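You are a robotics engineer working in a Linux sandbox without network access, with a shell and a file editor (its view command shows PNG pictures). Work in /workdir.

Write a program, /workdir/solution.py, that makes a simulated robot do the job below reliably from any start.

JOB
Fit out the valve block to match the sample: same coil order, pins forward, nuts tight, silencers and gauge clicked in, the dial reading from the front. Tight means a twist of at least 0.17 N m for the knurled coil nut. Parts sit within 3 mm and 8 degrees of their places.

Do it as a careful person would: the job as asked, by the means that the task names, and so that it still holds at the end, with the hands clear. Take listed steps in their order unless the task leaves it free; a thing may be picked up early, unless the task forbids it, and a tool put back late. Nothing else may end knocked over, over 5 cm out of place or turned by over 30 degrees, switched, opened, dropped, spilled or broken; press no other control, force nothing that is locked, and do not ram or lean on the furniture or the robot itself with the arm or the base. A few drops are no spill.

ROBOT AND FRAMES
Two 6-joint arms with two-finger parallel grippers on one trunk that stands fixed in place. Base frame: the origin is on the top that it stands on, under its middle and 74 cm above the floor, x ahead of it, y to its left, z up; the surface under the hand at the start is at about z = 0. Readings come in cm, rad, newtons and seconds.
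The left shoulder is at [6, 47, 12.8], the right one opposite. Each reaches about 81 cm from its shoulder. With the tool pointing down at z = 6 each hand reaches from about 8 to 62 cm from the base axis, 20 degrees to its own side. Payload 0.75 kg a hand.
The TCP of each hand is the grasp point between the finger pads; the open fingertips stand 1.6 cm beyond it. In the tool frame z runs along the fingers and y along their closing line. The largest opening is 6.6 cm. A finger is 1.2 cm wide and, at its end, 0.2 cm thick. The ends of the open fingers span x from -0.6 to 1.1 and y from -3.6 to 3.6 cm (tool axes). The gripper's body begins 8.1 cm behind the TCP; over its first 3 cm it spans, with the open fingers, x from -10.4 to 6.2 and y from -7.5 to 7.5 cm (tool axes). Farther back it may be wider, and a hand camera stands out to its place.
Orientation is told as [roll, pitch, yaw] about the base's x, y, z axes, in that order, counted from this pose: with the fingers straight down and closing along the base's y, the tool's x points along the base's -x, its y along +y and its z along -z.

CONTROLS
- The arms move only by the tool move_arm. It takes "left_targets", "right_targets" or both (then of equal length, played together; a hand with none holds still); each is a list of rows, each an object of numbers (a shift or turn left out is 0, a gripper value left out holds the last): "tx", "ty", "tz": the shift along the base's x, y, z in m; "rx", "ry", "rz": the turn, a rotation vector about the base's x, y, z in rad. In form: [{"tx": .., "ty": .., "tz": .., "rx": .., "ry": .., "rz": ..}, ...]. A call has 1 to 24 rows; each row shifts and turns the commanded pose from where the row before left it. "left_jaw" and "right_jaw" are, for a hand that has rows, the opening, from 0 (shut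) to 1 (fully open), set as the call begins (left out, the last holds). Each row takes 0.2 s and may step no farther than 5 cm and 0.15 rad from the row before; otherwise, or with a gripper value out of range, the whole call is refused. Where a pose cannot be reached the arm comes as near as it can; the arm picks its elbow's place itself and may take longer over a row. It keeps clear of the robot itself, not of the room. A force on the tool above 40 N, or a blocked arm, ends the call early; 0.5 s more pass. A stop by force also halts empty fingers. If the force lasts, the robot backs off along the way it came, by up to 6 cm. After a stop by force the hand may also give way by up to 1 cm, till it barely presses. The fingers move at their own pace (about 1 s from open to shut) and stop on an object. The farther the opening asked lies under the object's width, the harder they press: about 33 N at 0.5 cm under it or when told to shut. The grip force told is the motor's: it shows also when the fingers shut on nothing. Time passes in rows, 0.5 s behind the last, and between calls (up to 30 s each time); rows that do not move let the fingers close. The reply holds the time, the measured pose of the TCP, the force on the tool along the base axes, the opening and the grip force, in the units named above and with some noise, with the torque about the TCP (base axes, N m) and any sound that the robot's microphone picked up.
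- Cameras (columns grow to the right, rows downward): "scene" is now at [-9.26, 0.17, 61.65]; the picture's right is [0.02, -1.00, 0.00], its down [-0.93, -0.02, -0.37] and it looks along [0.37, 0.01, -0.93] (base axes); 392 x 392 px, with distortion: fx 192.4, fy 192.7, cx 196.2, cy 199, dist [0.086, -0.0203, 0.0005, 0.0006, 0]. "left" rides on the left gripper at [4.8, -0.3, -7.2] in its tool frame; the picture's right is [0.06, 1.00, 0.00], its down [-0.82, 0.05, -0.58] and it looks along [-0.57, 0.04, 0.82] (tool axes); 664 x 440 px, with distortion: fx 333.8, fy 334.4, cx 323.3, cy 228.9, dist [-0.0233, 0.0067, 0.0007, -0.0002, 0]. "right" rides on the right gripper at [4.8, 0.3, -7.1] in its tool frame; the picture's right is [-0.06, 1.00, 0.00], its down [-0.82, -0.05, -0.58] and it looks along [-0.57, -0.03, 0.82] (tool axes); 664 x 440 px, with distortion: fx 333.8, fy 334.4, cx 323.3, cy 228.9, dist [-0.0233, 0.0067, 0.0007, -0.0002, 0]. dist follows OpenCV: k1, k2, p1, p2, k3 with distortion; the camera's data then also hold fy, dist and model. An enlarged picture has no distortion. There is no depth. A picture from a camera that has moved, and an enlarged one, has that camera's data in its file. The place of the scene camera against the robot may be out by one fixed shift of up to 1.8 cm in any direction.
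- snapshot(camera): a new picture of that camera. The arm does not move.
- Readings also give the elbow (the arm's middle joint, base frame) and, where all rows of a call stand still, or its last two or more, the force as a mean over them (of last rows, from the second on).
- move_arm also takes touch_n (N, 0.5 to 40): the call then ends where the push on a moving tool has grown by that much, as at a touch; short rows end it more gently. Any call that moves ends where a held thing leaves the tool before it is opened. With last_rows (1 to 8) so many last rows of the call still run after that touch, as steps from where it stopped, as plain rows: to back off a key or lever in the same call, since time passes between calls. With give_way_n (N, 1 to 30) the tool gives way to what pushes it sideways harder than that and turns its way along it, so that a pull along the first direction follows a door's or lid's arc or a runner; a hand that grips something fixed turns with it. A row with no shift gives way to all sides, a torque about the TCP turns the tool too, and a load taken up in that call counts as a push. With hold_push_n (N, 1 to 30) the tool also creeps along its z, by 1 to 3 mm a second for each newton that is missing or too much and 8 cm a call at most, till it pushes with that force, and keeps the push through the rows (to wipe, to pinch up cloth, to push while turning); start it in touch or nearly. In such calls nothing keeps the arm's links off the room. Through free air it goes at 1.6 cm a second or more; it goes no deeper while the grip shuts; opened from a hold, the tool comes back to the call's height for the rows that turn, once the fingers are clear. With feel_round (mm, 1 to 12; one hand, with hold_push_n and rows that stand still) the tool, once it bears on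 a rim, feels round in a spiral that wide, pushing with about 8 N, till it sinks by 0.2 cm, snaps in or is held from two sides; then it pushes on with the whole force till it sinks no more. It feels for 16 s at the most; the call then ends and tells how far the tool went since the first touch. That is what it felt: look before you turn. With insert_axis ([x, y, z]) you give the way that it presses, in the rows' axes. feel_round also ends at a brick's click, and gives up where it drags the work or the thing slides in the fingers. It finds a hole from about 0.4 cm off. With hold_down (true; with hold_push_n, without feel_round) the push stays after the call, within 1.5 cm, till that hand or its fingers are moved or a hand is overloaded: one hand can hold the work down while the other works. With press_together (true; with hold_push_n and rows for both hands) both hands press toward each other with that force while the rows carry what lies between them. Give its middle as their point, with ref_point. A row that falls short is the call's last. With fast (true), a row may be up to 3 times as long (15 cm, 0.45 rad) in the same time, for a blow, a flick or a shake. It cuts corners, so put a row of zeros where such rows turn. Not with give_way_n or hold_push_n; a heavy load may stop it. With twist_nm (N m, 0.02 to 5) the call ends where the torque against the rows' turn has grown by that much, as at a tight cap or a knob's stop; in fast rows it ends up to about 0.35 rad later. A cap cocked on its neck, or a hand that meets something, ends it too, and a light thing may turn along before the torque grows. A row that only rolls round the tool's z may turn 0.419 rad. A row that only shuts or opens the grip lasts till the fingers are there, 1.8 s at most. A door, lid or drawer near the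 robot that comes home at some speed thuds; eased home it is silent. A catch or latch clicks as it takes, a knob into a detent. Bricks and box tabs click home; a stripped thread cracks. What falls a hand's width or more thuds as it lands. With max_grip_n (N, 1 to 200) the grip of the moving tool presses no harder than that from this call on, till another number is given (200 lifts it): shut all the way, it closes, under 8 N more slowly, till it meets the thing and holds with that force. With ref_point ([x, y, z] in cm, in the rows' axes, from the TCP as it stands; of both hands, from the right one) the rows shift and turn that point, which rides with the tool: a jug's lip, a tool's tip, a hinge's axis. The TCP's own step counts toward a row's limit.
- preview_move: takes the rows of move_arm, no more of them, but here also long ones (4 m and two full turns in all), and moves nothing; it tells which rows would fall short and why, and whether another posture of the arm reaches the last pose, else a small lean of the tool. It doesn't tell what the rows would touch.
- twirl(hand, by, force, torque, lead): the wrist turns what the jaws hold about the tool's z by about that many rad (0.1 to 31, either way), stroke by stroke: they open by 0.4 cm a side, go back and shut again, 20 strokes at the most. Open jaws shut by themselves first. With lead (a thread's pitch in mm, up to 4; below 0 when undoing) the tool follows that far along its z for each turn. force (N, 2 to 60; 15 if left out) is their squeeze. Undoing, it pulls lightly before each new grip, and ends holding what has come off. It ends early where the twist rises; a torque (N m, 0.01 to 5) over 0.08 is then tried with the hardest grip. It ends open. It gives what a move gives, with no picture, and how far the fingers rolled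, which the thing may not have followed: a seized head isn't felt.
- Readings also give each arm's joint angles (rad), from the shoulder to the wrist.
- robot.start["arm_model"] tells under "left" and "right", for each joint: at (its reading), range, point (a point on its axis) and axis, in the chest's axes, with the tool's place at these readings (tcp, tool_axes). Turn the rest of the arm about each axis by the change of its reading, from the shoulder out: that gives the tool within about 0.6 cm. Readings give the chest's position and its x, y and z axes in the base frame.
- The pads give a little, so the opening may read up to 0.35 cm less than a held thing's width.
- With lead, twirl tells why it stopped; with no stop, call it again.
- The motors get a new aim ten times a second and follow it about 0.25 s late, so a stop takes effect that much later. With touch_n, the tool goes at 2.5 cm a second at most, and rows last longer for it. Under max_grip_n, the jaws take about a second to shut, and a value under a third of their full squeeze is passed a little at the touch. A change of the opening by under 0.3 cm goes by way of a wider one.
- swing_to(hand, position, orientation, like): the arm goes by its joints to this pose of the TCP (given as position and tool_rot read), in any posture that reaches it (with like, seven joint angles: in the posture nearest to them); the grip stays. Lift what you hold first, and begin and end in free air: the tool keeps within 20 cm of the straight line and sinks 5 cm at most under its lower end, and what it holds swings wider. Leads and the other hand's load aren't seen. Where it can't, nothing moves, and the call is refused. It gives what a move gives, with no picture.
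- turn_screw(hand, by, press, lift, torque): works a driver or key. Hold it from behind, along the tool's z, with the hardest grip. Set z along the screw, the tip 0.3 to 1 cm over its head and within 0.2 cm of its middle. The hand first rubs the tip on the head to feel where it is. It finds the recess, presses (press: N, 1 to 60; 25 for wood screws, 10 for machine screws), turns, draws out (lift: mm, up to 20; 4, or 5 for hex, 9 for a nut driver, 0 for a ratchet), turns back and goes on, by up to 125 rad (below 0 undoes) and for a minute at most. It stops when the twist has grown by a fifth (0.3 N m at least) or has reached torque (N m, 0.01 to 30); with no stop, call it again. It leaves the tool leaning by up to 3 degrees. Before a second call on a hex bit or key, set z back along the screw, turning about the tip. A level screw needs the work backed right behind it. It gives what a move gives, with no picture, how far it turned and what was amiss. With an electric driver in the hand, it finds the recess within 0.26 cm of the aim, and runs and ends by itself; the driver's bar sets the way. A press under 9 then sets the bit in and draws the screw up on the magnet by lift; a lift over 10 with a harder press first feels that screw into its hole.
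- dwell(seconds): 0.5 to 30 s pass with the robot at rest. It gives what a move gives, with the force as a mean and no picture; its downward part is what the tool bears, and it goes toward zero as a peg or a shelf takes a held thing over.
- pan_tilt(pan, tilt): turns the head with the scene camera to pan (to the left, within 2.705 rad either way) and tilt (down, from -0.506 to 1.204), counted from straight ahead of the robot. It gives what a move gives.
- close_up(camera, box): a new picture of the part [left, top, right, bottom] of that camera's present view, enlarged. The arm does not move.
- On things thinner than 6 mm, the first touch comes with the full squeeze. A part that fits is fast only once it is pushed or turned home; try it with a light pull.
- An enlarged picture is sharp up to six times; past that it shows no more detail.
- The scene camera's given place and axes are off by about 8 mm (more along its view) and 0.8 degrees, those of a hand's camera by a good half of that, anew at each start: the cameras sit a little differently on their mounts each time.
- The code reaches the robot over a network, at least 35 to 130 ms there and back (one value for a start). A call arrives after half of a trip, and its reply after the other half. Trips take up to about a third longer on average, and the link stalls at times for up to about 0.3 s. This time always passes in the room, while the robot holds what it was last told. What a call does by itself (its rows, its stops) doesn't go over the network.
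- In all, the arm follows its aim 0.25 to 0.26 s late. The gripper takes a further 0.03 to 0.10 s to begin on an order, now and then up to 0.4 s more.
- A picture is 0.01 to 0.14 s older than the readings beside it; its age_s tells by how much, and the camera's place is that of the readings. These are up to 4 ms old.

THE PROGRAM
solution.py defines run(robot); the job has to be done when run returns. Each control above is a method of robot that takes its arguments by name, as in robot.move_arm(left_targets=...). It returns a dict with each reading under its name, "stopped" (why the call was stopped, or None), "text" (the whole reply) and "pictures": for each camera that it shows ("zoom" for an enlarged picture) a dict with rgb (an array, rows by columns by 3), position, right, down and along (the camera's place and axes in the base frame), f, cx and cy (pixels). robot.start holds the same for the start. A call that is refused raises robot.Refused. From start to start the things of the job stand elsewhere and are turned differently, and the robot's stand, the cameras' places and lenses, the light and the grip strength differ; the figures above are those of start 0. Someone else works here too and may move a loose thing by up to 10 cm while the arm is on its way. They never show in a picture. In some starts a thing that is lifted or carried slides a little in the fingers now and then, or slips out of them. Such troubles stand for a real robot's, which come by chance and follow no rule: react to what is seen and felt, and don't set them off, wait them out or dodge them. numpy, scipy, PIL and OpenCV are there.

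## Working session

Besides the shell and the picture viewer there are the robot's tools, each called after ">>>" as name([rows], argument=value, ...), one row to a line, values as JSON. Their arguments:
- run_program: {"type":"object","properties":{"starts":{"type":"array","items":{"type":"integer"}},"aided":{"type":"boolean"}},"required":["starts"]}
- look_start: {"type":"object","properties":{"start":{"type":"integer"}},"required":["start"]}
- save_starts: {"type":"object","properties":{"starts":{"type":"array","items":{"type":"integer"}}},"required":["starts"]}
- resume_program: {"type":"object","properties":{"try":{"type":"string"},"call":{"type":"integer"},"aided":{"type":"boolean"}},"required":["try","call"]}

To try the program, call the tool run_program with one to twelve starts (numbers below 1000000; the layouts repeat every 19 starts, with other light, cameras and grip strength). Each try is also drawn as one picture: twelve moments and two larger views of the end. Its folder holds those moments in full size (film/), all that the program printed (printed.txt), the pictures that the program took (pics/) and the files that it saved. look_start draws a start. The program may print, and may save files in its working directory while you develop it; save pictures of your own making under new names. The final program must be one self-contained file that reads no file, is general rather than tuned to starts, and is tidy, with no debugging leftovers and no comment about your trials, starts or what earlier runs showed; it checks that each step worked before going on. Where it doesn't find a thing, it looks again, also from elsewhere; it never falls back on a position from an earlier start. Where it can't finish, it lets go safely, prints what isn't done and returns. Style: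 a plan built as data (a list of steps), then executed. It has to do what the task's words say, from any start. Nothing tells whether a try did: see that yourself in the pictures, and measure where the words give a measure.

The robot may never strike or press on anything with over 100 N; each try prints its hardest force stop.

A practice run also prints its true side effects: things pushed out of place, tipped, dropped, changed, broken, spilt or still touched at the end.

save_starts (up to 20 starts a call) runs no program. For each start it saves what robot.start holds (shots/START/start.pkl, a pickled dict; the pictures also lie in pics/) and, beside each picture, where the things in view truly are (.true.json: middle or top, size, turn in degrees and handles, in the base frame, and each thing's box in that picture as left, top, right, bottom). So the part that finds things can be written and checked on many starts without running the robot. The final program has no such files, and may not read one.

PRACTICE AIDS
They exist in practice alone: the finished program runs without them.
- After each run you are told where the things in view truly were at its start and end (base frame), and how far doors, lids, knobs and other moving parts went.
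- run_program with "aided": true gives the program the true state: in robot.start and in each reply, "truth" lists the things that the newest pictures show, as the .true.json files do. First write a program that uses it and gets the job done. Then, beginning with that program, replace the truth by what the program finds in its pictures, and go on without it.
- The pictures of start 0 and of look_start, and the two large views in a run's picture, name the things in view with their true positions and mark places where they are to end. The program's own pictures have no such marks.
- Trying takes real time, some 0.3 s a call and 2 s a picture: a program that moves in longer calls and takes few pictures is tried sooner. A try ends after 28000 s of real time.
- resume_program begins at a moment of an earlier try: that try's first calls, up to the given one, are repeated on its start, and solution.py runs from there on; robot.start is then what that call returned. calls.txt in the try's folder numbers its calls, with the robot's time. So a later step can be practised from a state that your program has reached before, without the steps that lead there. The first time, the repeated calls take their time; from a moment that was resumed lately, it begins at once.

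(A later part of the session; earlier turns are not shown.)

```bash
cd /workdir && cat src/e_arm.py src/f_bench.py
```

```text
# ---------------------------------------------------------------------------- the arms

JOINTS = [0, 1, 3, 4, 5, 6]
FULL_OPENING = 6.6
HAND = hand_points(4.0)


class Chain:
    """The kinematics of one arm."""

    def __init__(self, model, chest):
        self.rest = np.array(model["at"])[JOINTS]
        self.limits = np.array(model["range"])[JOINTS]
        self.points = apply(chest, np.array(model["point"])[JOINTS])
        self.axes = np.array(model["axis"])[JOINTS] @ chest[:3, :3].T
        self.axes /= norm(self.axes)[:, None]
        self.tool = chest @ from_axes(model["tool_axes"], model["tcp"])
        self.foot = self.points[0, :2]

    def links(self, joints):
        frames = [np.eye(4)]
        for axis, point, angle in zip(self.axes, self.points, joints - self.rest):
            rotation = cv2.Rodrigues(axis * angle)[0]
            frames.append(frames[-1] @ pose(rotation, point - rotation @ point))
        return np.array(frames)

    def forward(self, joints):
        return self.links(joints)[-1] @ self.tool

    def jacobian(self, joints, point):
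        """How a point that rides on the tool shifts and turns with each joint."""
        frames = self.links(joints)[:-1]
        axes = np.einsum("nij,nj->ni", frames[:, :3, :3], self.axes)
        points = np.einsum("nij,nj->ni", frames[:, :3, :3], self.points) + frames[:, :3, 3]
        return np.vstack([np.cross(axes, point - points).T, axes.T])

    def solve(self, target, joints=None):
        """The joints for a pose, near the given ones or else with the elbow up."""
        fresh = joints is None
        if fresh:
            bearing = [np.arctan2(*(frame[1::-1, 3] - self.foot[::-1])) for frame in (target, self.tool)]
            joints = np.array([self.rest[0] + self.axes[0, 2] * wrap(bearing[0] - bearing[1]), 0.1, 1.4, 0, 1.5, 0])
            joints[5] = np.sign(self.axes[5] @ self.tool[:3, 2]) * heading(inverse(self.forward(joints)) @ target)
        for _ in range(30):
            here = self.forward(joints)
            step = np.linalg.lstsq(self.jacobian(joints, here[:3, 3]), gap(here, target), rcond=None)[0]
            joints = joints + step / max(1, np.abs(step).max() / 0.4)
            if np.abs(step).max() < 1e-5:
                return wrap(joints) if fresh else joints
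        raise Trouble("a pose is out of reach")


class Arm:
    """One arm. Poses are true ones: its calibration leads from the readings to them."""

    def __init__(self, robot, side):
        self.robot, self.side = robot, side
        start = robot.start
        self.chain = Chain(start["arm_model"][side], from_axes(start["chest axes"], start["chest position"]))
        self.heard = ""
        self.note(start)
        self.lens = start["pictures"][side]
        self.told_mount = inverse(self.chain.forward(self.read)) @ told_camera(self.lens)
        self.errors = np.zeros(18)
        self.command = None
        self.opening = FULL_OPENING
        self.lag_change = np.zeros((2, 6))

    def note(self, reply):
        rotation = Rotation.from_euler("xyz", reply[self.side + "_tool_rot"]).as_matrix()
        told = pose(rotation, reply[self.side + "_position"]) @ DOWN
        self.read = self.chain.solve(told, np.array(reply[self.side + "_joint angles"])[JOINTS])
        self.width = reply[self.side + "_gripper_width"]
        self.force = np.array(reply[self.side + "_wrist_force"])
        self.twist = abs(reply[self.side + "_wrist_torque"][2])
        self.heard += " ".join(line for line in reply["text"].splitlines() if line.startswith("heard"))
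        return reply

    def stand(self, errors):
        return shift(*self.chain.foot) @ from_vector(errors[12:]) @ shift(*-self.chain.foot)

    def true_tool(self, read, errors):
        """The errors are those of the six joints, of the camera's mount and of the arm's stand."""
        return self.stand(errors) @ self.chain.forward(read + errors[:6])

    def true_mount(self, errors):
        return from_vector(errors[6:12]) @ self.told_mount

    @property
    def tool(self):
        return self.true_tool(self.read, self.errors)

    @property
    def mount(self):
        return self.true_mount(self.errors)

    def joints_for(self, target, near=None):
        """The readings at which the tool is truly at the target."""
        seed = None if near is None else near + self.errors[:6]
        return self.chain.solve(inverse(self.stand(self.errors)) @ target, seed) - self.errors[:6]

    def reaches(self, target):
        try:
            joints = self.joints_for(target)
        except Trouble:
            return False
        low, high = self.chain.limits.T
        return ((joints > low + (0.12, 0.12, 0.42, 0.12, 0.12, 0.12)) & (joints < high - 0.12)).all()

    def lags(self, joints):
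        """How far each joint trails its command when it last moved up, and when down."""
        radius = norm(self.chain.forward(joints)[:2, 3] - self.chain.foot)
        return self.lag_change + 1e-3 * np.array([[-2.5, 0.16 * radius - 5, 1, -2, -3, -2.5],
                                                  [2.5, 0.68 * radius - 3, 10, 2, 3, 2.5]])

    def anchor(self):
        """Makes the command known again by giving it as a whole pose."""
        command = self.read - self.lags(self.read)[1]
        target = self.chain.forward(command)
        orientation = Rotation.from_matrix((target @ DOWN.T)[:3, :3]).as_euler("xyz")
        self.note(self.robot.swing_to(hand=self.side, position=target[:3, 3].tolist(),
                                      orientation=orientation.tolist(), like=np.insert(command, 2, 0).tolist()))
        self.command = command

    def message(self, rows):
        keys = ("tx", "ty", "tz", "rx", "ry", "rz")
        return {self.side + "_targets": [dict(zip(keys, np.r_[row[:3] / 100, row[3:]].tolist())) for row in rows]}

    def send(self, rows, **options):
        """Moves by rows of shift and turn. Raises when the arm is stopped or falls short."""
        for first in range(0, len(rows), 24):
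            reply = self.note(self.robot.move_arm(**self.message(rows[first:first + 24]), **options))
            if reply["stopped"] or ("out of reach" in reply["text"] and np.any(rows)):
                self.command = None
                raise Stopped(f"the {self.side} arm was stopped: {reply['stopped'] or 'out of reach'}")

    def follow(self, path, free=True, **options):
        """Takes the readings along a path of joints, with commands that allow for the lag."""
        if self.command is None:
            self.anchor()
        lag, before, commands = self.read - self.command, self.read, [self.command]
        for joints in path:
            way = np.sign(joints - before) * (np.abs(joints - before) > 1e-4)
            up, down = self.lags(joints)
            lag = np.where(way > 0, up, np.where(way < 0, down, lag))
            if before is self.read:
                commands.append(before - lag)
            commands.append(joints - lag)
            before = joints
        rows = []
        for step in self.steps(commands):
            pieces = int(max(norm(step[:3]) / 4.8, norm(step[3:]) / 0.145)) + 1
            rows += [step / pieces] * pieces
        self.send(rows + [np.zeros(6)], **options)
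        self.command = commands[-1]
        if free:
            change = np.clip(self.read - self.command - lag, -0.01, 0.01)
            self.lag_change += 0.6 * change * np.array([way > 0, way < 0])

    def steps(self, path):
        frames = [self.chain.forward(joints) for joints in path]
        return [gap(start, end) for start, end in zip(frames, frames[1:])]

    def leg(self, start, end):
        """A path between two postures that runs no lower than the straight line."""
        ends = [self.chain.forward(joints) for joints in (start, end)]
        count = int(max(norm(gap(*ends)[:3]) / 3.0, np.abs(end - start).max() / 0.11)) + 1
        path = []
        for share in np.arange(1, count + 1) / count:
            joints = start + share * (end - start)
            frame = self.chain.forward(joints)
            frame[2, 3] = max(frame[2, 3], (1 - share) * ends[0][2, 3] + share * ends[1][2, 3])
            path.append(self.chain.solve(frame, joints))
        return path

    def clearance(self, joints):
        """How far the hand stays from the head's pole and from its own upper arm."""
        points = apply(self.chain.forward(joints), HAND)[:, :2]
        return min(norm(points).min() - 3.0, norm(points - self.chain.foot).min() - 6.0)

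    def route(self, start, end):
        """The legs between two postures. Where room is short, the hand goes out to roll."""
        direct = self.leg(start, end)
        if min(map(self.clearance, direct)) > min(3.0, self.clearance(start), self.clearance(end)) - 0.3:
            return [direct]
        roomy = self.chain.solve(shift(30, self.chain.foot[1] / 2, 21) @ DOWN)[:5]
        stops = [start, np.r_[roomy, start[5]], np.r_[roomy, end[5]], end]
        return [self.leg(*pair) for pair in zip(stops, stops[1:])]

    def can_follow(self, legs):
        """Whether the arm gets along these legs without meeting the robot."""
        stride = sum(map(len, legs)) // (24 - len(legs)) + 1
        path = [self.read if self.command is None else self.command]
        path += [joints for leg in legs for joints in leg[::-stride][::-1]]
        try:
            return "fall short" not in self.robot.preview_move(**self.message(self.steps(path)))["text"]
        except self.robot.Refused:
            return False

    def can_visit(self, *targets):
        stops = [self.read, *map(self.joints_for, targets)]
        return self.can_follow([leg for pair in zip(stops, stops[1:]) for leg in self.route(*pair)])

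    def travel(self, target):
        self.follow([joints for leg in self.route(self.read, self.joints_for(target)) for joints in leg])

    def glide(self, target, pace=1.0, free=True, **options):
        """Goes to a pose in a straight line, by so many cm a row."""
        start, path = self.tool, [self.read]
        step = gap(start, target)
        count = int(max(norm(step[:3]) / pace, norm(step[3:]) / 0.1)) + 1
        for share in np.arange(1, count + 1) / count:
            frame = pose((turn(*share * step[3:]) @ start)[:3, :3], start[:3, 3] + share * step[:3])
            path.append(self.joints_for(frame, path[-1]))
        self.follow(path[1:], free, **options)

    def settle(self, target, point=(0, 0, 0), within=0.04, leeway=0.3):
        """Corrects the pose until a point of the tool is in its place, with some leeway in height."""
        for attempt in range(10):
            error = np.r_[apply(target, point) - apply(self.tool, point), gap(self.tool, target)[3:]]
            error[2] *= abs(error[2]) > leeway
            if norm(error * (1, 1, 1, 3, 3, 3)) < within * (1.2 + 0.12 * attempt):
                return
            slope = self.chain.jacobian(self.read, apply(self.chain.forward(self.read), point))
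            wrist = np.linalg.solve(slope, error)[3:]
            wrist *= np.abs(wrist) > 0.005
            rest = np.linalg.solve(slope[:3, :3], error[:3] - slope[:3, 3:] @ wrist)
            rest *= np.abs(rest) * norm(slope[:3, :3].T) > 0.4 * within
            self.follow([self.read + np.r_[rest, wrist]])
        error = apply(target, point) - apply(self.tool, point)
        if norm(error[:2]) > 0.3 or abs(error[2]) > leeway + 0.4:
            raise Trouble(f"the {self.side} hand does not get to its place")

    def roll(self, angle, pace=0.4, **options):
        """Turns the last joint alone, to that reading."""
        if self.command is None:
            self.anchor()
        count = int(abs(angle - self.command[5]) / pace) + 1
        axis = self.chain.jacobian(self.command, np.zeros(3))[3:, 5]
        self.send([np.r_[0, 0, 0, axis * (angle - self.command[5]) / count]] * count + [np.zeros(6)], **options)
        self.command = np.r_[self.command[:5], angle]

    def grip(self, opening, force=200):
        """Sets the opening and waits for the fingers. The last opening above zero is kept in mind."""
        self.opening = opening or self.opening
        self.send([np.zeros(6)] * 5, **{self.side + "_jaw": opening / FULL_OPENING}, max_grip_n=force)

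    def look(self, points, margin=0.0):
        """An enlarged view of the points, and so many cm around them, with the hand's camera."""
        camera = self.tool @ self.mount
        around = margin * np.vstack([camera[:3, :2].T, -camera[:3, :2].T])
        pixels = View(self.lens, camera).project(np.reshape(points, (-1, 1, 3)) + around).reshape(-1, 2)
        size = np.array(self.lens["rgb"].shape[1::-1])
        low, high = pixels.min(0).clip(0, size), pixels.max(0).clip(0, size)
        half = size / 2 * np.clip(((high - low) / size).max(), 0.2, 1)
        middle = np.clip((low + high) / 2, half, size - half)
        frame = np.r_[middle - half, middle + half].round().astype(int).tolist()
        view = View(self.robot.close_up(camera=self.side, box=frame)["pictures"]["zoom"], camera)
        view.blinds = [(solid.moved(self.tool), 0.06) for solid in fingers(self.width)]
        return view


# ---------------------------------------------------------------------------- the bench

TRAVEL_HEIGHT = 14.5
SURVEY_TILES = [(x, y) for x in (27, -2, 56) for y in (0, 29, -29)]
CALIBRATION_VIEWS = [(0, 0, 0), (0, 0.25, 0), (0.7, 0, 0.2), (1.5, 0, 0), (2.3, -0.15, 0), (3.1, 0, 0),
                     (-2.3, 0.15, 0), (-1.5, 0, 0), (-0.7, 0, -0.2), (0, -0.25, 0)]


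class Bench:
    """The two arms, the head camera and where the block is."""

    def __init__(self, robot):
        self.robot = robot
        self.arms = [Arm(robot, "left"), Arm(robot, "right")]
        self.block = None
        self.sightings = []
        self.head_shift = np.zeros(3)
        self.head = None

    def rise(self, arm, height=TRAVEL_HEIGHT):
        if arm.tool[2, 3] < height - 1:
            arm.glide(shift(z=height - arm.tool[2, 3]) @ arm.tool, 2.0)

    def park(self, arm):
        place = shift(*arm.chain.foot + (25, 0), 28) @ DOWN
        if norm(gap(arm.tool, place)[:3]) > 3:
            self.rise(arm)
            arm.travel(place)

    def make_way(self, arm):
        for other in self.arms:
            if other is not arm:
                self.park(other)
        self.rise(arm)

    def can_go(self, arm, *tools):
        if not all(map(arm.reaches, tools)):
            return False
        self.make_way(arm)
        return arm.can_visit(*tools)

    def go(self, arm, tool):
        """Takes a hand to a pose high above the bench, with the other one out of the way."""
        self.make_way(arm)
        arm.travel(tool)

    def head_view(self, x, y, half=18.0):
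        """An enlarged view of a square of the bench with the head camera."""
        if self.head is None:
            self.robot.pan_tilt(pan=0.0, tilt=1.2)
            self.head = self.robot.snapshot(camera="scene")["pictures"]["scene"]
        whole = View(self.head)
        flat = (whole.project(box((x - half, x + half), (y - half, y + half), (0, 4)).corners) - whole.centre)
        square = (flat ** 2).sum(1, keepdims=True) / whole.focal ** 2
        pixels = whole.centre + flat * np.polyval([self.head["dist"][1], self.head["dist"][0], 1], square)
        frame = np.r_[pixels.min(0), pixels.max(0)].clip(0, np.tile(whole.size, 2)).round().astype(int)
        picture = self.robot.close_up(camera="scene", box=frame.tolist())["pictures"]["zoom"]
        return View(picture, shift(*self.head_shift) @ told_camera(picture))

    def overview(self):
        """Views of the whole bench with the head camera."""
        for arm in self.arms:
            self.park(arm)
        for x, y in SURVEY_TILES:
            yield self.head_view(x, y)

    def other_views(self):
        """Views from high above with the hands' cameras."""
        for x, y in itertools.product((32, 15, 48, -2), (38, 19, 0, -19, -38)):
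            for arm, yaw in itertools.product(self.arms, (0, np.pi)):
                camera = shift(x, y, 36) @ turn(z=yaw + np.pi / 2) @ DOWN
                tool = camera @ shift(y=4) @ turn(x=-0.25) @ inverse(arm.mount)
                if self.can_go(arm, tool):
                    self.go(arm, tool)
                    yield arm.look((x, y, 0), 16)
                    break

    def locate_block(self):
        for arm in self.arms:
            self.park(arm)
        for view in itertools.chain([self.head_view(20, 0)], self.overview(), self.other_views()):
            fit = find_block(view)
            if fit and fit.count > 100:
                place = view.meet_level(view.project(fit.pose[:3, 3]), BLOCK_HEIGHT)
                self.block = shift(*place) @ turn(z=heading(fit.pose))
                return
        raise Trouble("the valve block is not to be seen")

    def align_head(self):
        """Learns from the block how the head camera's place is off."""
        for arm in self.arms:
            self.park(arm)
        fit = find_block(self.head_view(*self.block[:2, 3]))
        if fit and fit.count > 100:
            self.head_shift += self.block[:3, 3] - fit.pose[:3, 3]

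    def calibrate(self, arm):
        """Looks at the block from all round, to learn how the arm's readings and camera are off."""
        aim = apply(self.block, (3.0, 0, 2.5))
        good = 0
        for yaw, pitch, roll in CALIBRATION_VIEWS:
            attitude = turn(z=yaw * np.sign(arm.chain.foot[1]) * -1) @ turn(roll, pitch, 0) @ DOWN
            target = shift(*aim - apply(attitude @ arm.mount, (0, -3.5, 18.0))) @ attitude
            if not self.can_go(arm, target):
                continue
            self.go(arm, target)
            view = arm.look(apply(self.block, np.vstack(BLOCK.marks)[:, :3]), 1.2 if good else 3.5)
            fit = find_block(view, self.block)
            if fit and fit.count > 80:
                good += 1
                self.sightings.append((arm, arm.read, view, fit))
                self.adjust()
        if good < 5:
            raise Trouble(f"the {arm.side} hand does not see the block well enough")

    def adjust(self):
        """Finds the block's pose and the arms' errors that explain all sightings best."""
        noise = np.diag(np.square([0.012] * 3 + [0.0008] * 3))
        weights = [np.linalg.cholesky(np.linalg.inv(np.linalg.inv(fit.information + np.eye(6)) + noise)).T
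                   for *_, fit in self.sightings]
        spread = np.tile([0.03] * 6 + [0.45] * 3 + [0.007] * 3 + [0.12] * 3 + [0.003] * 3, 2)

        def unpack(values):
            return shift(values[0], values[1], BLOCK_HEIGHT) @ turn(z=values[2]), values[3:].reshape(2, -1)

        def residuals(values):
            block, errors = unpack(values)
            found = [values[3:] / spread, (values[:2] - self.block[:2, 3]) / 2.0]
            for (arm, read, view, fit), weight in zip(self.sightings, weights):
                own = errors[self.arms.index(arm)]
                camera = arm.true_tool(read, own) @ arm.true_mount(own)
                miss = weight @ to_vector(inverse(fit.pose) @ view.camera @ inverse(camera) @ block)
                found.append(miss / (1 + (norm(miss) / 6) ** 2) ** 0.25)
            return np.concatenate(found)

        start = np.r_[self.block[:2, 3], heading(self.block), self.arms[0].errors, self.arms[1].errors]
        result = least_squares(residuals, start, x_scale=np.r_[1, 1, 0.03, spread], max_nfev=12)
        self.block, errors = unpack(result.x)
        for arm, values in zip(self.arms, errors):
            arm.errors = values
```

```bash
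cd /workdir && cat src/g_job.py
```

```text
# ---------------------------------------------------------------------------- the job

Step = namedtuple("Step", "name action part seat after")
Move = namedtuple("Move", "arm grasp goal")
Load = namedtuple("Load", "arm part held origin")
LEANS = [(0,), (0, 0.25, -0.25), (0.25, -0.25, 0.5, -0.5), (0.785, -0.785, 0.96, -0.96)]
SPINS = [turn(z=index * np.pi / 8) for index in range(16)]
NUT_OPENING, MOST_TURNS, TIGHT = 4.2, 11, 0.27
FEEL_AROUND = [(0, 0), (0, 0), (0.13, 0), (-0.13, 0), (0, 0.13), (0, -0.13)]
ON_A_LEVEL = [1.0, 1.0, 1.0, 0.015, 0.015, 0.2]


def is_upright(frame):
    return frame[2, 2] > 0.97


def apart(first, second):
    """The level distance between two poses."""
    return norm(first[:2, 3] - second[:2, 3])


def raised(tool):
    """The tool drawn back along its fingers and lifted to the height for travel."""
    back = tool @ shift(z=-3)
    return shift(z=max(TRAVEL_HEIGHT - back[2, 3], 0)) @ back


def opening_for(part, frame):
    return part.width + (1.5 if is_upright(frame) else 0.8)


def grasps(part, frame, lean):
    """Poses of the tool in the part's frame at which the fingers close along a level line."""
    spins = SPINS if part.is_round else SPINS[::8]
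    if not is_upright(frame):
        spins = [turn(z=np.arctan2(*frame[2, 1::-1])) @ spin for spin in SPINS[::8]]
    offsets = [(0, 0, part.short)] if lean == 0 else [(0.25, 0, max(part.short, 0.6)), (0.25, 0, 1.15)]
    return [shift(z=part.hold) @ spin @ turn(y=lean) @ DOWN @ inverse(shift(*offset))
            for spin in spins for offset in offsets]


class Job:
    """Finds the parts, carries them to the block and fastens them."""

    def __init__(self, robot):
        self.bench = Bench(robot)
        self.kinds = [NUT, SILENCER, GAUGE]
        self.fixed = [POLE]
        self.landmarks = []
        self.fitted = []
        self.loose = []
        self.stray = None
        self.load = None

    # ------------------------------------------------------------------------ looking

    def prepare(self):
        """Finds the block, calibrates the arms and reads the sample. Gives its coils in their order."""
        bench = self.bench
        bench.locate_block()
        for arm in bench.arms:
            bench.calibrate(arm)
        bench.align_head()
        views = list(bench.overview())
        sample, colours = self.read_sample(views)
        self.landmarks = ([solid.moved(sample) for solid in SAMPLE_ROOM]
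                          + [TUBE.moved(bench.block @ tube) for tube in TUBES])
        self.fixed += self.landmarks + [solid.moved(bench.block) for solid in [BLOCK_BODY, *BLOCK.solids]]
        coils = [coil(colour) for colour in colours]
        self.kinds += coils
        self.survey(views)
        return coils

    def read_sample(self, views):
        """The sample's pose and the colours of its coils."""
        for batch in itertools.chain([views], ([view] for view in self.bench.other_views())):
            samples = [find_sample(seen, gauge) for view in batch for likeness, gauge in find_parts(view, GAUGE)
                       if likeness > 0.42 for seen in (view, self.bench.head_view(*gauge[:2, 3], 14))]
            best = max(samples, key=lambda entry: entry[0], default=[0])
            if best[0] > 0.54:
                return best[1:]
        raise Trouble("the sample is not to be seen")

    def fitted_solids(self):
        return [solid for part, frame in self.fitted for solid in part.solids(frame)]

    def survey(self, views):
        """Renews the list of loose parts where the views show the bench."""
        found, kept = [], self.loose
        for view in views:
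            kept = [(part, frame) for part, frame in kept
                    if not view.holds(view.project(apply(frame, part.shape.corners)), 0.05 * view.size[1]).all()]
            taken = [(solid, 0) for solid in self.landmarks] + [(solid, 0.6) for solid in self.fitted_solids()]
            for part in self.kinds:
                for likeness, frame in find_parts(view, part):
                    behind = view.meet_level(view.project(apply(frame, part.eye)), 0)[None]
                    if likeness > 0.48 and not any(solid.hides(view.camera[:3, 3], behind, margin)[0]
                                                   for solid, margin in taken):
                        found.append((likeness, part, frame))
        self.loose = []
        for part, frame in [entry[1:] for entry in sorted(found, key=lambda entry: -entry[0])] + kept:
            if not any(part.meets(frame, *other) for other in self.loose):
                self.loose.append((part, frame))

    def find(self, part):
        """The pose of such a part as a hand's camera sees it from close by."""
        for views in (None, self.bench.overview(), self.bench.other_views()):
            if views:
                self.survey(views)
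            if self.stray and self.stray[0] is part and (views or self.loose):
                self.loose, self.stray = [self.stray, *self.loose], None
            for _, guess in [entry for entry in self.loose if entry[0] is part][:4]:
                view, frame = self.inspect(part, guess)
                self.loose = [entry for entry in self.loose if entry[1] is not guess]
                if frame is not None:
                    self.survey([view])
                    self.loose = [entry for entry in self.loose if not part.meets(frame, *entry)]
                    return frame
        raise Trouble(f"no {part.name} is to be found")

    def inspect(self, part, guess):
        """Looks at the place from above. Gives the view and the pose of the part near it, or None."""
        middle = apply(guess, part.eye)
        pointing = heading(guess) if part.has_front else 0
        views = [(arm, shift(*middle[:2], TRAVEL_HEIGHT + 1) @ turn(z=pointing) @ spin @ turn(y=lean) @ DOWN)
                 for arm in self.bench.arms for spin in SPINS[::2] for lean in (0, 0.3)]
        rated = [(self.strain(arm, tool, 3.0, self.fixed) + 3 * norm(tool[:2, 2]), arm, tool) for arm, tool in views]
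        for strain, arm, tool in sorted(rated, key=lambda entry: entry[0])[:6]:
            if strain < np.inf and self.bench.can_go(arm, tool):
                self.bench.go(arm, tool)
                view = arm.look(middle, 6.5)
                view.blinds += [(solid, 0.3) for solid in self.fitted_solids()]
                found = [entry for floor in (0.4, 2.3, 5.4, 8.6) for entry in find_parts(view, part, floor)
                         if norm((apply(entry[1], part.eye) - middle)[:2]) < 3.5]
                fits = [self.match(view, part, frame) for _, frame in sorted(found, key=lambda entry: -entry[0])[:4]]
                likeness, frame = max(fits, key=lambda entry: entry[0], default=(0, None))
                return view, frame if likeness > 0.5 else None
        return None, None

    @staticmethod
    def match(view, part, guess, radius=0.3, spread=ON_A_LEVEL, axes=np.eye(4)):
        """The likeness and exact pose of a part that is near the guess."""
        frame = scan(part.shape, view, guess, radius)[1]
        for _ in range(1 + part.has_front):
            frame = with_front(view, part, Fit(part.shape, [view], frame, spread, axes=axes).pose)
        return scan(part.shape, view, frame)[0], frame

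    def sight(self, arm, part, guess, radius=0.8):
        """The pose of a part that should be near the guess."""
        likeness, frame = self.match(arm.look(apply(guess, part.shape.corners), radius), part, guess, radius)
        if part.is_round and not part.has_front:
            frame = frame @ turn(z=heading(inverse(frame) @ guess))
        if likeness < 0.42 or norm(gap(guess, frame)[3:]) > 0.4:
            raise Trouble(f"the {part.name} is not as it should be")
        return frame

    def sight_load(self, arm, view):
        """Finds out how the part lies in the fingers now."""
        part, held = self.load.part, self.load.held
        pivot = shift(*apply(held, (0, 0, part.hold)))
        spread = np.array([0.5, 0.1, 0.5, 0.01, 0.004, 0.01])
        steady = self.match(view, part, arm.tool @ held, 0.8, spread, arm.tool)
        swung = max((self.match(view, part, arm.tool @ pivot @ turn(y=angle) @ inverse(pivot) @ held, 0.8,
                                spread * (1, 1, 1, 1, 40, 1), arm.tool) for angle in (0, 0.2, -0.2, 0.4, -0.4)),
                    key=lambda entry: entry[0])
        likeness, frame = swung if swung[0] > steady[0] + 0.1 else steady
        if likeness < 0.3:
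            raise Trouble(f"the {part.name} is not to be seen in the fingers")
        self.load = self.load._replace(held=inverse(arm.tool) @ frame)

    # ------------------------------------------------------------------------ choosing a grasp

    @staticmethod
    def strain(arm, tool, opening, obstacles, floor=0.0):
        """How awkward a pose of the tool is; infinite where it is out of reach or lacks room."""
        points = apply(tool, hand_points(opening))
        if tool[2, 2] > -0.5 or points[:, 2].min() < floor + 0.1:
            return np.inf
        room = min(solid.distance(points).min() for solid in obstacles)
        if room < 0.1 or not (arm.reaches(tool) and arm.reaches(raised(tool))):
            return np.inf
        joints = arm.joints_for(tool)
        low = points[norm(points - tool[:3, 3]) > 6, 2].min()
        return 2 * max(1 - room, 0) + max(3 - low, 0) + 0.1 * joints[5] ** 2 + 2 * max(1.2 - joints[2], 0)

    def moves(self, part, frame, goal, any_turn, leans):
        """The ways in which one hand can take the part to the goal, the easiest first."""
        opening = opening_for(part, frame)
        floor = apply(frame, part.shape.corners)[:, 2].min() + PORT_DEPTH * (part.has_stem and is_upright(frame))
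        obstacles = self.fixed + [solid for kind, place in self.fitted + self.loose for solid in kind.solids(place)]
        known, rated = {}, []
        for arm, lean in itertools.product(self.bench.arms, leans):
            for grasp in grasps(part, frame, lean):
                taking = self.strain(arm, frame @ grasp, opening, obstacles, floor)
                end_on = abs((grasp @ arm.mount)[2, 2]) * (not is_upright(frame))
                taking += norm(grasp[:3, 3] - (0, 0, part.hold)) + 6 * abs(lean) * is_upright(frame) + 8 * end_on
                for end in [goal @ spin for spin in SPINS[:16 if any_turn else 1] if taking < np.inf]:
                    key = (arm.side, *(end @ grasp).round(2).flat)
                    if key not in known:
                        known[key] = self.strain(arm, end @ grasp, opening, obstacles)
                    rated.append((taking + known[key], Move(arm, grasp, end)))
        return [move for strain, move in sorted(rated, key=lambda entry: entry[0])[:30] if strain < np.inf]

    def choose(self, part, frame, goal, any_turn, leans):
        for move in self.moves(part, frame, goal, any_turn, leans):
            start, end = frame @ move.grasp, move.goal @ move.grasp
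            if self.bench.can_go(move.arm, raised(start), start, raised(start), raised(end), end):
                return move
        return None

    def resting_places(self, part):
        """Free places on the block where a part can wait for another grasp."""
        places = [self.bench.block @ place for place in (PORT_SEATS if part.has_stem else LEDGES)]
        return [place @ spin for spin in SPINS[:1 if part.is_round else 16:2] for place in places
                if all(apart(place, other) > 3 for _, other in self.fitted + self.loose)]

    def next_move(self, part, frame, seat):
        """A move to the seat, or else to a place from which a hand can take the part there."""
        for leans in LEANS[part.has_stem:]:
            move = self.choose(part, frame, seat, not part.has_front, leans)
            for place in [] if move else self.resting_places(part):
                if move is None and self.moves(part, place, seat, not part.has_front, LEANS[part.has_stem]):
                    move = self.choose(part, frame, place, part.is_round, leans)
            if move:
                return move
        raise Trouble(f"neither hand can take the {part.name} to its place")

    # ------------------------------------------------------------------------ carrying

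    def take(self, part, frame, move):
        arm = move.arm
        self.bench.go(arm, raised(frame @ move.grasp))
        arm.grip(opening_for(part, frame))
        for back in (3.0, 1.0, 0.0):
            arm.glide(frame @ move.grasp @ shift(z=-back))
            frame = self.sight(arm, part, frame)
        arm.settle(frame @ move.grasp, within=0.07, leeway=0.15)
        arm.grip(0)
        if abs(arm.width + 0.1 - part.width) > 0.25:
            raise Trouble(f"the fingers did not close on the {part.name}")
        held = inverse(arm.tool) @ frame
        self.load = Load(arm, part, shift(y=-held[1, 3]) @ held, frame)
        arm.glide(shift(z=2.5) @ arm.tool, 0.6)
        self.bench.rise(arm)
        arm.heard = ""

    def holds(self):
        return self.load is not None and self.load.arm.width > self.load.part.width - 0.6

    def entry(self, goal):
        """How far above the goal the held part meets its hole or its tube."""
        if self.load.part.has_stem:
            return PORT_DEPTH * is_upright(goal)
        place = inverse(self.bench.block) @ goal
        return max(TUBE_TOP - place[2, 3], 0) * any(apart(place, tube) < 1 for tube in TUBES)

    def aim(self, goal):
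        """Holds the part over the goal and looks at both. Gives the goal as the hand sees it."""
        (arm, part, held, _), entry = self.load, self.entry(goal)
        arm.glide(shift(z=entry + (4.0 if part is GAUGE else 2.2)) @ goal @ inverse(held))
        if not self.holds():
            raise Trouble(f"the {part.name} slipped out of the fingers")
        view = arm.look(np.vstack([apply(arm.tool @ held, part.shape.corners), apply(goal, circle(4, entry))]), 0.8)
        self.sight_load(arm, view)
        view.blinds += [(solid, 0.15) for solid in self.fitted_solids() + part.solids(arm.tool @ self.load.held)]
        fit = Fit(BLOCK, [view], self.bench.block, [0.15] * 3 + [0.004] * 3, 0.25)
        return fit.pose @ inverse(self.bench.block) @ goal if fit.support > 0.7 and fit.count > 15 else goal

    def put(self, goal):
        """Lowers the part until it has entered its hole or tube. Gives the tool's pose for the goal."""
        arm, entry = self.load.arm, self.entry(goal)
        over = shift(z=entry + 2.2) @ goal @ inverse(self.load.held)
        self.bench.go(arm, shift(z=max(TRAVEL_HEIGHT - over[2, 3], 0)) @ over)
        for offset in FEEL_AROUND:
            seated = self.aim(goal) @ inverse(self.load.held)
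            seated = shift(*arm.tool[:2, :2] @ offset) @ seated
            arm.glide(shift(z=entry + 0.45) @ seated, 0.6)
            if entry < 0.5:
                return seated
            arm.settle(shift(z=entry + 0.45) @ seated, self.load.held[:3, 3])
            for depth in (0.8, 1.1):
                arm.glide(shift(z=entry - depth) @ seated, 0.3, free=False)
                if gap(seated, arm.tool)[2] < entry - min(0.45, 0.22 * entry):
                    return seated
                if arm.force[2] > 9:
                    break
        raise Trouble(f"the {self.load.part.name} does not go into its place")

    def set_down(self, goal):
        """Puts the part at the goal, lowers it until it rests and lets go."""
        arm, seated = self.load.arm, self.put(goal)
        for depth in (0.1, 0.4):
            arm.glide(shift(z=-depth) @ seated, 0.5, free=False)
            if gap(seated, arm.tool)[2] < 0.1 or arm.force[2] > 8:
                break
        self.let_go(arm)

    def let_go(self, arm):
        self.load = None
        arm.grip(arm.opening)
        arm.glide(arm.tool @ shift(z=-3), 0.8)
        self.bench.rise(arm)

    def fetch(self, step):
        """Takes a part into a hand that can bring it to its seat. Gives that move."""
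        part, seat = step.part, self.bench.block @ step.seat
        frame = self.find(part)
        for _ in range(3):
            move = self.next_move(part, frame, seat)
            self.take(part, frame, move)
            if apart(move.goal, seat) < 0.1 and not (part.has_front and abs(gap(move.goal, seat)[5]) > 0.01):
                return move
            self.set_down(move.goal)
            frame = self.inspect(part, move.goal)[1] if move.grasp[2, 2] > -0.9 else self.sight(move.arm, part, move.goal)
            if frame is None:
                break
        raise Trouble(f"the {part.name} does not get to its place")

    def recover(self):
        """Sets down what is held, gets the hands clear and forgets where the loose parts were."""
        try:
            if self.holds():
                self.set_down(self.load.origin)
        except (Trouble, self.bench.robot.Refused) as trouble:
            print(f"While setting a part down: {trouble}")
        self.load, self.loose = None, []
        for arm in self.bench.arms:
            if arm.tool[2, 3] < TRAVEL_HEIGHT + 2:
                self.let_go(arm)

    # ------------------------------------------------------------------------ the steps

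    def confirm(self, arm, step, heights):
        """Checks that the part stands at its seat, within these heights, and takes note of it."""
        part, seat = step.part, self.bench.block @ step.seat
        guess = shift(z=np.mean(heights)) @ seat
        self.fitted = [entry for entry in self.fitted if norm(gap(entry[1], seat)[:3]) > 1]

        def sits_right(frame):
            error = gap(seat, frame if part.has_front else frame @ turn(z=heading(inverse(frame) @ seat)))
            return (norm(error[:2]) < 0.25 and heights[0] < error[2] < heights[1] and norm(error[3:5]) < 0.08
                    and abs(error[5]) < np.radians(5.5))

        likeness, frame = self.match(arm.look(apply(guess, part.shape.corners), 0.8), part, guess, 0.8)
        if likeness < 0.42 or not sits_right(frame):
            frame = self.inspect(part, guess)[1]
            if frame is None or not sits_right(frame):
                self.stray = part, guess
                raise Trouble(f"the {part.name} does not sit right")
        self.fitted.append((part, seat))

    def slide_on(self, step):
        move = self.fetch(step)
        self.set_down(move.goal)
        self.confirm(move.arm, step, (-0.2, 0.25))

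    def start_nut(self, step):
        move = self.fetch(step)
        self.put(move.goal)
        self.let_go(move.arm)
        self.confirm(move.arm, step, (-0.2, 1.05))

    def free_roll(self, arm):
        """The readings between which the last joint can turn where the tool is."""
        free = []
        for end in (-2.8, 2.8):
            for angle in np.linspace(end, arm.read[5], 8):
                if arm.can_follow([np.linspace(arm.read, np.r_[arm.read[:5], angle], 20)]):
                    break
            free.append(angle)
        return free

    def tighten(self, step):
        axis = shift(*(self.bench.block @ step.seat)[:3, 3]) @ shift(z=NUT.hold + NUT.short + 0.15)
        rated = [(self.strain(arm, axis @ spin @ DOWN, NUT_OPENING, self.fixed), arm, axis @ spin @ DOWN)
                 for arm in self.bench.arms for spin in SPINS]
        for strain, arm, tool in sorted(rated, key=lambda entry: entry[0]):
            if strain < np.inf and self.bench.can_go(arm, raised(tool), tool):
                break
        else:
            raise Trouble("neither hand reaches the nut")
        self.bench.go(arm, raised(tool))
        arm.grip(NUT_OPENING)
        arm.glide(tool, 0.8)
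        clockwise = int(np.sign(arm.chain.axes[5] @ arm.chain.tool[:3, 2]))
        first, last = self.free_roll(arm)[::clockwise]

        def take_hold(force):
            arm.roll(first)
            arm.settle(axis @ turn(z=heading(arm.tool @ DOWN)) @ DOWN, within=0.06, leeway=0.22)
            arm.grip(0, force)
            if abs(arm.width + 0.07 - NUT.width) > 0.2:
                raise Trouble("the fingers did not close on the nut")

        for _ in range(int(MOST_TURNS * 2 * np.pi / max(abs(last - first), 1.0))):
            take_hold(15)
            try:
                arm.roll(last, 0.3, twist_nm=0.09)
                resists = arm.twist > 0.13
            except Stopped:
                resists = True
            arm.grip(NUT_OPENING)
            if resists:
                take_hold(28)
                for _ in range(8):
                    arm.roll(arm.command[5] + 0.07 * clockwise)
                    if arm.twist >= TIGHT:
                        self.let_go(arm)
                        return self.confirm(arm, step, (-0.25, 0.2))
                arm.grip(NUT_OPENING)
        raise Trouble("the nut does not get tight")

    def click_in(self, step):
        move = self.fetch(step)
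        arm, seated = move.arm, self.put(move.goal)
        for depth in np.arange(0, 1.6, 0.25):
            if "snap" in arm.heard or arm.force[2] > 22:
                break
            arm.glide(shift(z=-depth) @ seated, 0.3, free=False)
        self.let_go(arm)
        if "snap" not in arm.heard.split("pop")[-1]:
            self.stray = step.part, move.goal
            raise Trouble(f"the {step.part.name} has not clicked in")
        self.confirm(arm, step, (-0.25, 0.25))

    def perform(self, step):
        """Tries a step until it has worked, a few times at most."""
        for attempt in range(5):
            try:
                if attempt:
                    self.recover()
                step.action(self, step)
                return True
            except (Trouble, self.bench.robot.Refused) as trouble:
                print(f"{step.name}: {trouble}")
        self.stand_down()
        return False

    def stand_down(self):
        """Lets go of everything and parks the hands."""
        try:
            self.recover()
            for arm in self.bench.arms:
                self.bench.park(arm)
        except (Trouble, self.bench.robot.Refused) as trouble:
            print(f"While getting the hands clear: {trouble}")


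def make_plan(coils):
    sides = ("left", "middle", "right")
    plan = [Step(f"{side} coil on", Job.slide_on, part, seat, None)
            for side, part, seat in zip(sides, coils, COIL_SEATS)]
    for side, seat in zip(sides, NUT_SEATS):
        plan += [Step(f"{side} nut on", Job.start_nut, NUT, seat, f"{side} coil on"),
                 Step(f"{side} nut tight", Job.tighten, NUT, seat, f"{side} nut on")]
    return plan + [Step("left silencer in", Job.click_in, SILENCER, PORT_SEATS[0], None),
                   Step("right silencer in", Job.click_in, SILENCER, PORT_SEATS[2], None),
                   Step("gauge in", Job.click_in, GAUGE, PORT_SEATS[1], None)]


def run(robot):
    job = Job(robot)
    undone = []
    try:
        plan = make_plan(job.prepare())
    except (Trouble, robot.Refused) as trouble:
        plan, undone = [], [f"the whole job, as {trouble}"]
    for step in plan:
        if step.after in undone or not job.perform(step):
            undone.append(step.name)
    job.stand_down()
    print("Not done: " + ", ".join(undone) if undone else "Done.")
```

```bash
cd /workdir && cat dev/probe.py; cat dev/data.py; cat dev/exp_drop.py; cat dev/t22.py; cat dev/lib.py; ls runs 2>/dev/null | tail -30; ls
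```

```text
# development wrapper: logs calls, prints traces; appended after the sources
import pickle,traceback,sys,time
np.set_printoptions(precision=2,suppress=True,linewidth=200)
def _strip(r):
    r=dict(r)
    if not r.get('pictures'): r.pop('truth',None)
    if 'pictures' in r: r['pictures']={c:{k:v for k,v in p.items() if k!='rgb'} for c,p in r['pictures'].items()}
    return r
_SKIP=('stops so far','left_','right_','chest','clock','head pan','truth','left joints','right joints')
_out=open('trace.txt','w') if '_QUIET' not in globals() else sys.stdout
def _p(*a): print(len(_L.log),*a,file=_out,flush=True)
class _Logged:
    def __init__(s,robot): s._r=robot; s.start=robot.start; s.Refused=robot.Refused; s.log=[]
    def __getattr__(s,name):
        f=getattr(s._r,name)
        def call(**k):
            try: r=f(**k)
            except s.Refused as e: _p('   REFUSED',name,e); raise
            s.log.append((name,k,_strip(r)))
            if name not in('close_up','snapshot','preview_move'):
                x=[l[:170] for l in r['text'].split('\n') if not l.startswith(_SKIP) and l.strip()]
                if x: _p('   TEXT',name,x)
            return r
        return call
_D=np.array([1,1,1,57.3,57.3,57.3])
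def _short(x):
    if isinstance(x,np.ndarray) and x.shape==(4,4): return ' '.join(str(to_vector(x if x[2,2]>-0.5 else x@DOWN)*_D).split())
    if isinstance(x,Part): return x.name
    if isinstance(x,Arm): return x.side
    if isinstance(x,Step): return x.name
    if isinstance(x,(tuple,list)): return '('+', '.join(map(_short,x))+')'
    if isinstance(x,float): return '%.2f'%x
    if isinstance(x,(View,Job,Bench)): return ''
    if isinstance(x,np.ndarray): return ' '.join(str(x).split())
    return str(x)
def _wrap(cls,name,before=False):
    f=cls.__dict__[name]; static=isinstance(f,staticmethod); f=getattr(cls,name)
    def g(*a,**k):
        if before: _p(name,_short(a[1:]),'cpu %.0f'%time.process_time())
        try: r=f(*a,**k)
        except Trouble as t: _p(' ',name,'TROUBLE',t); raise
        if not before: _p(' ',name,_short(a[1:3]),'->',_short(r))
        return r
    setattr(cls,name,staticmethod(g) if static else g)
for _n in ('inspect','next_move','sight','free_roll'): _wrap(Job,_n)
_wrap(Job,'perform',True); _wrap(Job,'recover',True)
_match=Job.match; _M=[]
def _m(*a,**k):
    r=_match(*a,**k); _M.append(r); return r
Job.match=staticmethod(_m)
_sl=Job.sight_load
def _sight_load(s,arm,view):
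    old=s.load.held; _M.clear()
    try: _sl(s,arm,view)
    finally: _p('    load like %.2f swung %.2f'%(_M[0][0],max(m[0] for m in _M[1:])),'held',_short(DOWN@s.load.held),'change',_short(gap(old,s.load.held)*_D))
Job.sight_load=_sight_load
_aim=Job.aim
def _a(s,goal):
    r=_aim(s,goal); _p('    aim',_short(gap(goal,r)*_D)); return r
Job.aim=_a
_cf=Job.confirm
def _c(s,arm,step,h):
    _M.clear()
    try: _cf(s,arm,step,h)
    finally:
        if _M: _p('    confirm %.2f'%_M[0][0],_short(gap(s.bench.block@step.seat,_M[0][1])*_D))
Job.confirm=_c
_gl=Arm.glide
def _g(s,target,pace=1.0,free=True,**k):
    _gl(s,target,pace,free,**k)
    if not free: _p('      push to z %.2f off'%target[2,3],_short(gap(target,s.tool)[:3]),'F',_short(s.force),'w',s.width)
Arm.glide=_g
_rl=Arm.roll
def _r(s,angle,*a,**k):
    try: _rl(s,angle,*a,**k)
    finally:
        if s.width<2.5: _p('      roll %.2f tw'%s.read[5],s.twist,'at',_short(s.tool[:3,3]))
Arm.roll=_r
_print=print
def print(*a,**k):
    _print(*a,**k)
    if 'file' not in k: _p('PRINT',*a)
_survey=Job.survey
def _sv(s,v):
    _survey(s,v); _p('  survey',' '.join('%s(%.0f,%.0f%s)'%(p.name[:3],f[0,3],f[1,3],'' if f[2,2]>.9 else ' L') for p,f in s.loose))
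Job.survey=_sv
_prep=Job.prepare; _state={}
def _pr(s):
    r=_prep(s); _state.update(block=s.bench.block,errors=[a.errors for a in s.bench.arms],k=len(_L.log),head_shift=s.bench.head_shift,tones=[c.tone for c in r]); _p('block',_short(s.bench.block),len(s.bench.sightings)); return r
Job.prepare=_pr
_run=run
def run(robot):
    global _L
    _L=_Logged(robot); t0=time.time()
    try: _run(_L)
    except Exception: traceback.print_exc(file=sys.stdout)
    print('calls',len(_L.log),'real %.0f cpu %.0f'%(time.time()-t0,time.process_time()))
    pickle.dump(dict(start=_strip(robot.start),log=_L.log,state=_state),open('log.pkl','wb'))
# per run: a list of hand-camera pictures with the calibrated camera pose and the truth
import sys,pickle,os; sys.path.insert(0,'dev')
from lib import *; from replay import *; from mont import mont
def bench_of(run):
    R=Replay('runs/'+run); b=Bench(R); st=pickle.load(open(f'runs/{run}/log.pkl','rb'))['state']
    b.block=st['block']; b.head_shift=st['head_shift']
    for a,e in zip(b.arms,st['errors']): a.errors=e
    return R,b,st
def build(run):
    R,b,st=bench_of(run); out=[]
    for n in range(1,len(R.log)+1):
        name,k,r=R.log[n-1]
        if name in('move_arm','swing_to'):
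            for a in b.arms:
                if a.side+'_targets' in k or k.get('hand')==a.side: a.note(r)
        if name=='close_up' and k['camera']!='scene':
            a=b.arms[k['camera']=='right']
            out.append(dict(run=run,n=n,file=R.files[n],pic=r['pictures']['zoom'],tool=a.tool,camera=a.tool@a.mount,width=a.width,truth=r.get('truth'),side=a.side,block=b.block,tones=st['tones']))
    pickle.dump(out,open(f'runs/{run}/shots.pkl','wb'))
def shots(run):
    if not os.path.exists(f'runs/{run}/shots.pkl'): build(run)
    return pickle.load(open(f'runs/{run}/shots.pkl','rb'))
def shot(run,n): return [s for s in shots(run) if s['n']<=n][-1]
def view_of(s):
    v=View(dict(s['pic'],rgb=cv2.imread(s['file'])[...,::-1].copy()),s['camera'])
    v.blinds=[(solid.moved(s['tool']),0.06) for solid in fingers(s['width'])]
    return v
if __name__=='__main__':
    for run in sys.argv[1:]: build(run)

def _run(robot):
    job=Job(robot); coils=job.prepare(); plan=[s for s in make_plan(coils) if 'tight' not in s.name]; b=job.bench
    rng=np.random.default_rng(int(abs(b.block[0,3])*1000))
    for step in plan:
        try:
            move=job.fetch(step); arm=move.arm
            over=shift(z=TRAVEL_HEIGHT-(move.goal@move.grasp)[2,3])@move.goal@move.grasp
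            path=[j for leg in arm.route(arm.read,arm.joints_for(over)) for j in leg]
            k=max(1,int(rng.uniform(0,0.8)*len(path))); arm.follow(path[:k]); at=arm.tool[:3,3]
            job.load=None; arm.grip(arm.opening); print('DROP',step.name,at,arm.heard); arm.heard=''
        except Trouble as t:
            print('T',t); job.recover()
    things={}
    for v in b.overview():
        for t in robot.log[-1][2].get('truth') or []:
            things[(t['name'],round(t['centre'][0]),round(t['centre'][1]))]=t
    for key,t in things.items():
        if 'board' in key[0] or 'bin' in key[0]: continue
        print('THING',t)
        m=np.array(t['centre']); done=[]
        views=[(arm,shift(*m[:2],TRAVEL_HEIGHT+1)@spin@turn(y=lean)@DOWN) for arm in b.arms for spin in SPINS[::2] for lean in (0,0.3)]
        for s,arm,tool in sorted([(job.strain(a,t_,3.0,job.fixed)+3*norm(t_[:2,2]),a,t_) for a,t_ in views],key=lambda e:e[0]):
            c=(tool@arm.mount)[:3,3]
            if s<np.inf and len(done)<2 and all(norm(c-d)>6 for d in done) and b.can_go(arm,tool):
                b.go(arm,tool); arm.look(m,6.5); done.append(c); print('  LOOK',len(robot.log))
# likeness and support of the best candidates in all inspect views
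import sys,re; sys.path.insert(0,'dev')
from data import *
NAMES={'nut':'nut','silencer':'silencer','gauge':'gauge','coil':'coil'}
for run in sys.argv[1:]:
    seen=set()
    for l in open(f'runs/{run}/trace.txt'):
        m=re.match(r'(\d+)   inspect \((\w+), \[(.*?)\]\) -> (.*)',l)
        if not m or m.group(2)=='coil': continue
        n=int(m.group(1)); g=np.array(m.group(3).split(),float); key=(m.group(2),round(g[0]/2),round(g[1]/2))
        if key in seen: continue
        seen.add(key); s=shot(run,n); v=view_of(s); part={'nut':NUT,'silencer':SILENCER,'gauge':GAUGE}[m.group(2)]
        guess=from_vector(np.r_[g[:3],np.radians(g[3:])]); middle=apply(guess,part.eye)
        found=[e for fl in (0.4,2.3,5.4,8.6) for e in find_parts(v,part,fl) if norm((apply(e[1],part.eye)-middle)[:2])<3.5]
        out=[]
        for f in [guess]+[e[1] for e in sorted(found,key=lambda e:-e[0])[:4]]:
            fit=Fit(part.shape,[v],scan(part.shape,v,f,1.0 if f is guess else 0.3)[1],ON_A_LEVEL); out.append('%.2f/%.2f z%.1f%s'%(scan(part.shape,v,fit.pose)[0],fit.support,fit.pose[2,3],'' if is_upright(fit.pose) else 'L'))
        true=[t for t in s['truth'] if m.group(2) in t['name'] and norm(np.array(t['centre'][:2])-middle[:2])<3]
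        print(run[4:],n,m.group(2),'TRUE z%.1f'%true[0]['foot_top_z'][0] if true else 'false',' | '.join(out))
import glob,os
exec(''.join(open(f).read() for f in sorted(glob.glob('/workdir/src/[a-z]_*.py'))))
np.set_printoptions(precision=3,suppress=True,linewidth=200)
def undist(p):
    if 'dist' not in p: return p
    K=np.array([[p['f'],0,p['cx']],[0,p['fy'],p['cy']],[0,0,1.]]);N=K.copy();N[1,1]=p['f']
    mx,my=cv2.initUndistortRectifyMap(K,np.array(p['dist'],float),None,N,p['rgb'].shape[1::-1],cv2.CV_32FC1)
    q={k:v for k,v in p.items() if k not in('dist','fy')}; q['rgb']=cv2.remap(p['rgb'],mx,my,cv2.INTER_CUBIC); return q
def draw(view,items,crop=None,scale=1,size=None):
    """items: (shape,pose)"""
    im=view.rgb.clip(0,255).astype(np.uint8)[...,::-1]
    o=np.zeros(2)
    if crop is not None:
        c=view.project(crop[0]); r=crop[1]*view.scale(crop[0]); scale=(size or 300)/(2*r); o=c-r
        im=cv2.warpAffine(im,np.array([[scale,0,-o[0]*scale],[0,scale,-o[1]*scale]]),(size or 300,)*2,flags=cv2.INTER_CUBIC)
    else: im=cv2.warpAffine(im,np.array([[scale,0,0],[0,scale,0.]]),tuple((view.size*scale).astype(int)),flags=cv2.INTER_CUBIC)
    im=im.copy()
    for sh,T in items:
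        rows=sh.edges(T,view)
        if not len(rows): continue
        n,t,g=find_edges(view,T,rows,2.0); uv=view.project(apply(T,rows[:,:3]))
        for u,tt,gg in zip(uv,t,g):
            ok=gg and norm(u-tt)<1.2
            cv2.circle(im,tuple(np.int32(np.round((u-o)*scale*16))),20,(0,255,255) if ok else (255,0,255),-1,cv2.LINE_AA,4)
    return im
008_start17
009_start0
010_start0
011_start0
012_start0
013_start0
014_start0
015_start0
015_start12
015_start16
015_start4
016_start1
016_start10
016_start11
016_start12
016_start16
016_start2
016_start3
016_start5
016_start6
016_start7
016_start8
016_start9
017_start10
018_start0
018_start13
018_start15
018_start17
018_start18
018_start4
build.sh
dev
pics
runs
shots
solution.py
src
start0
v
```

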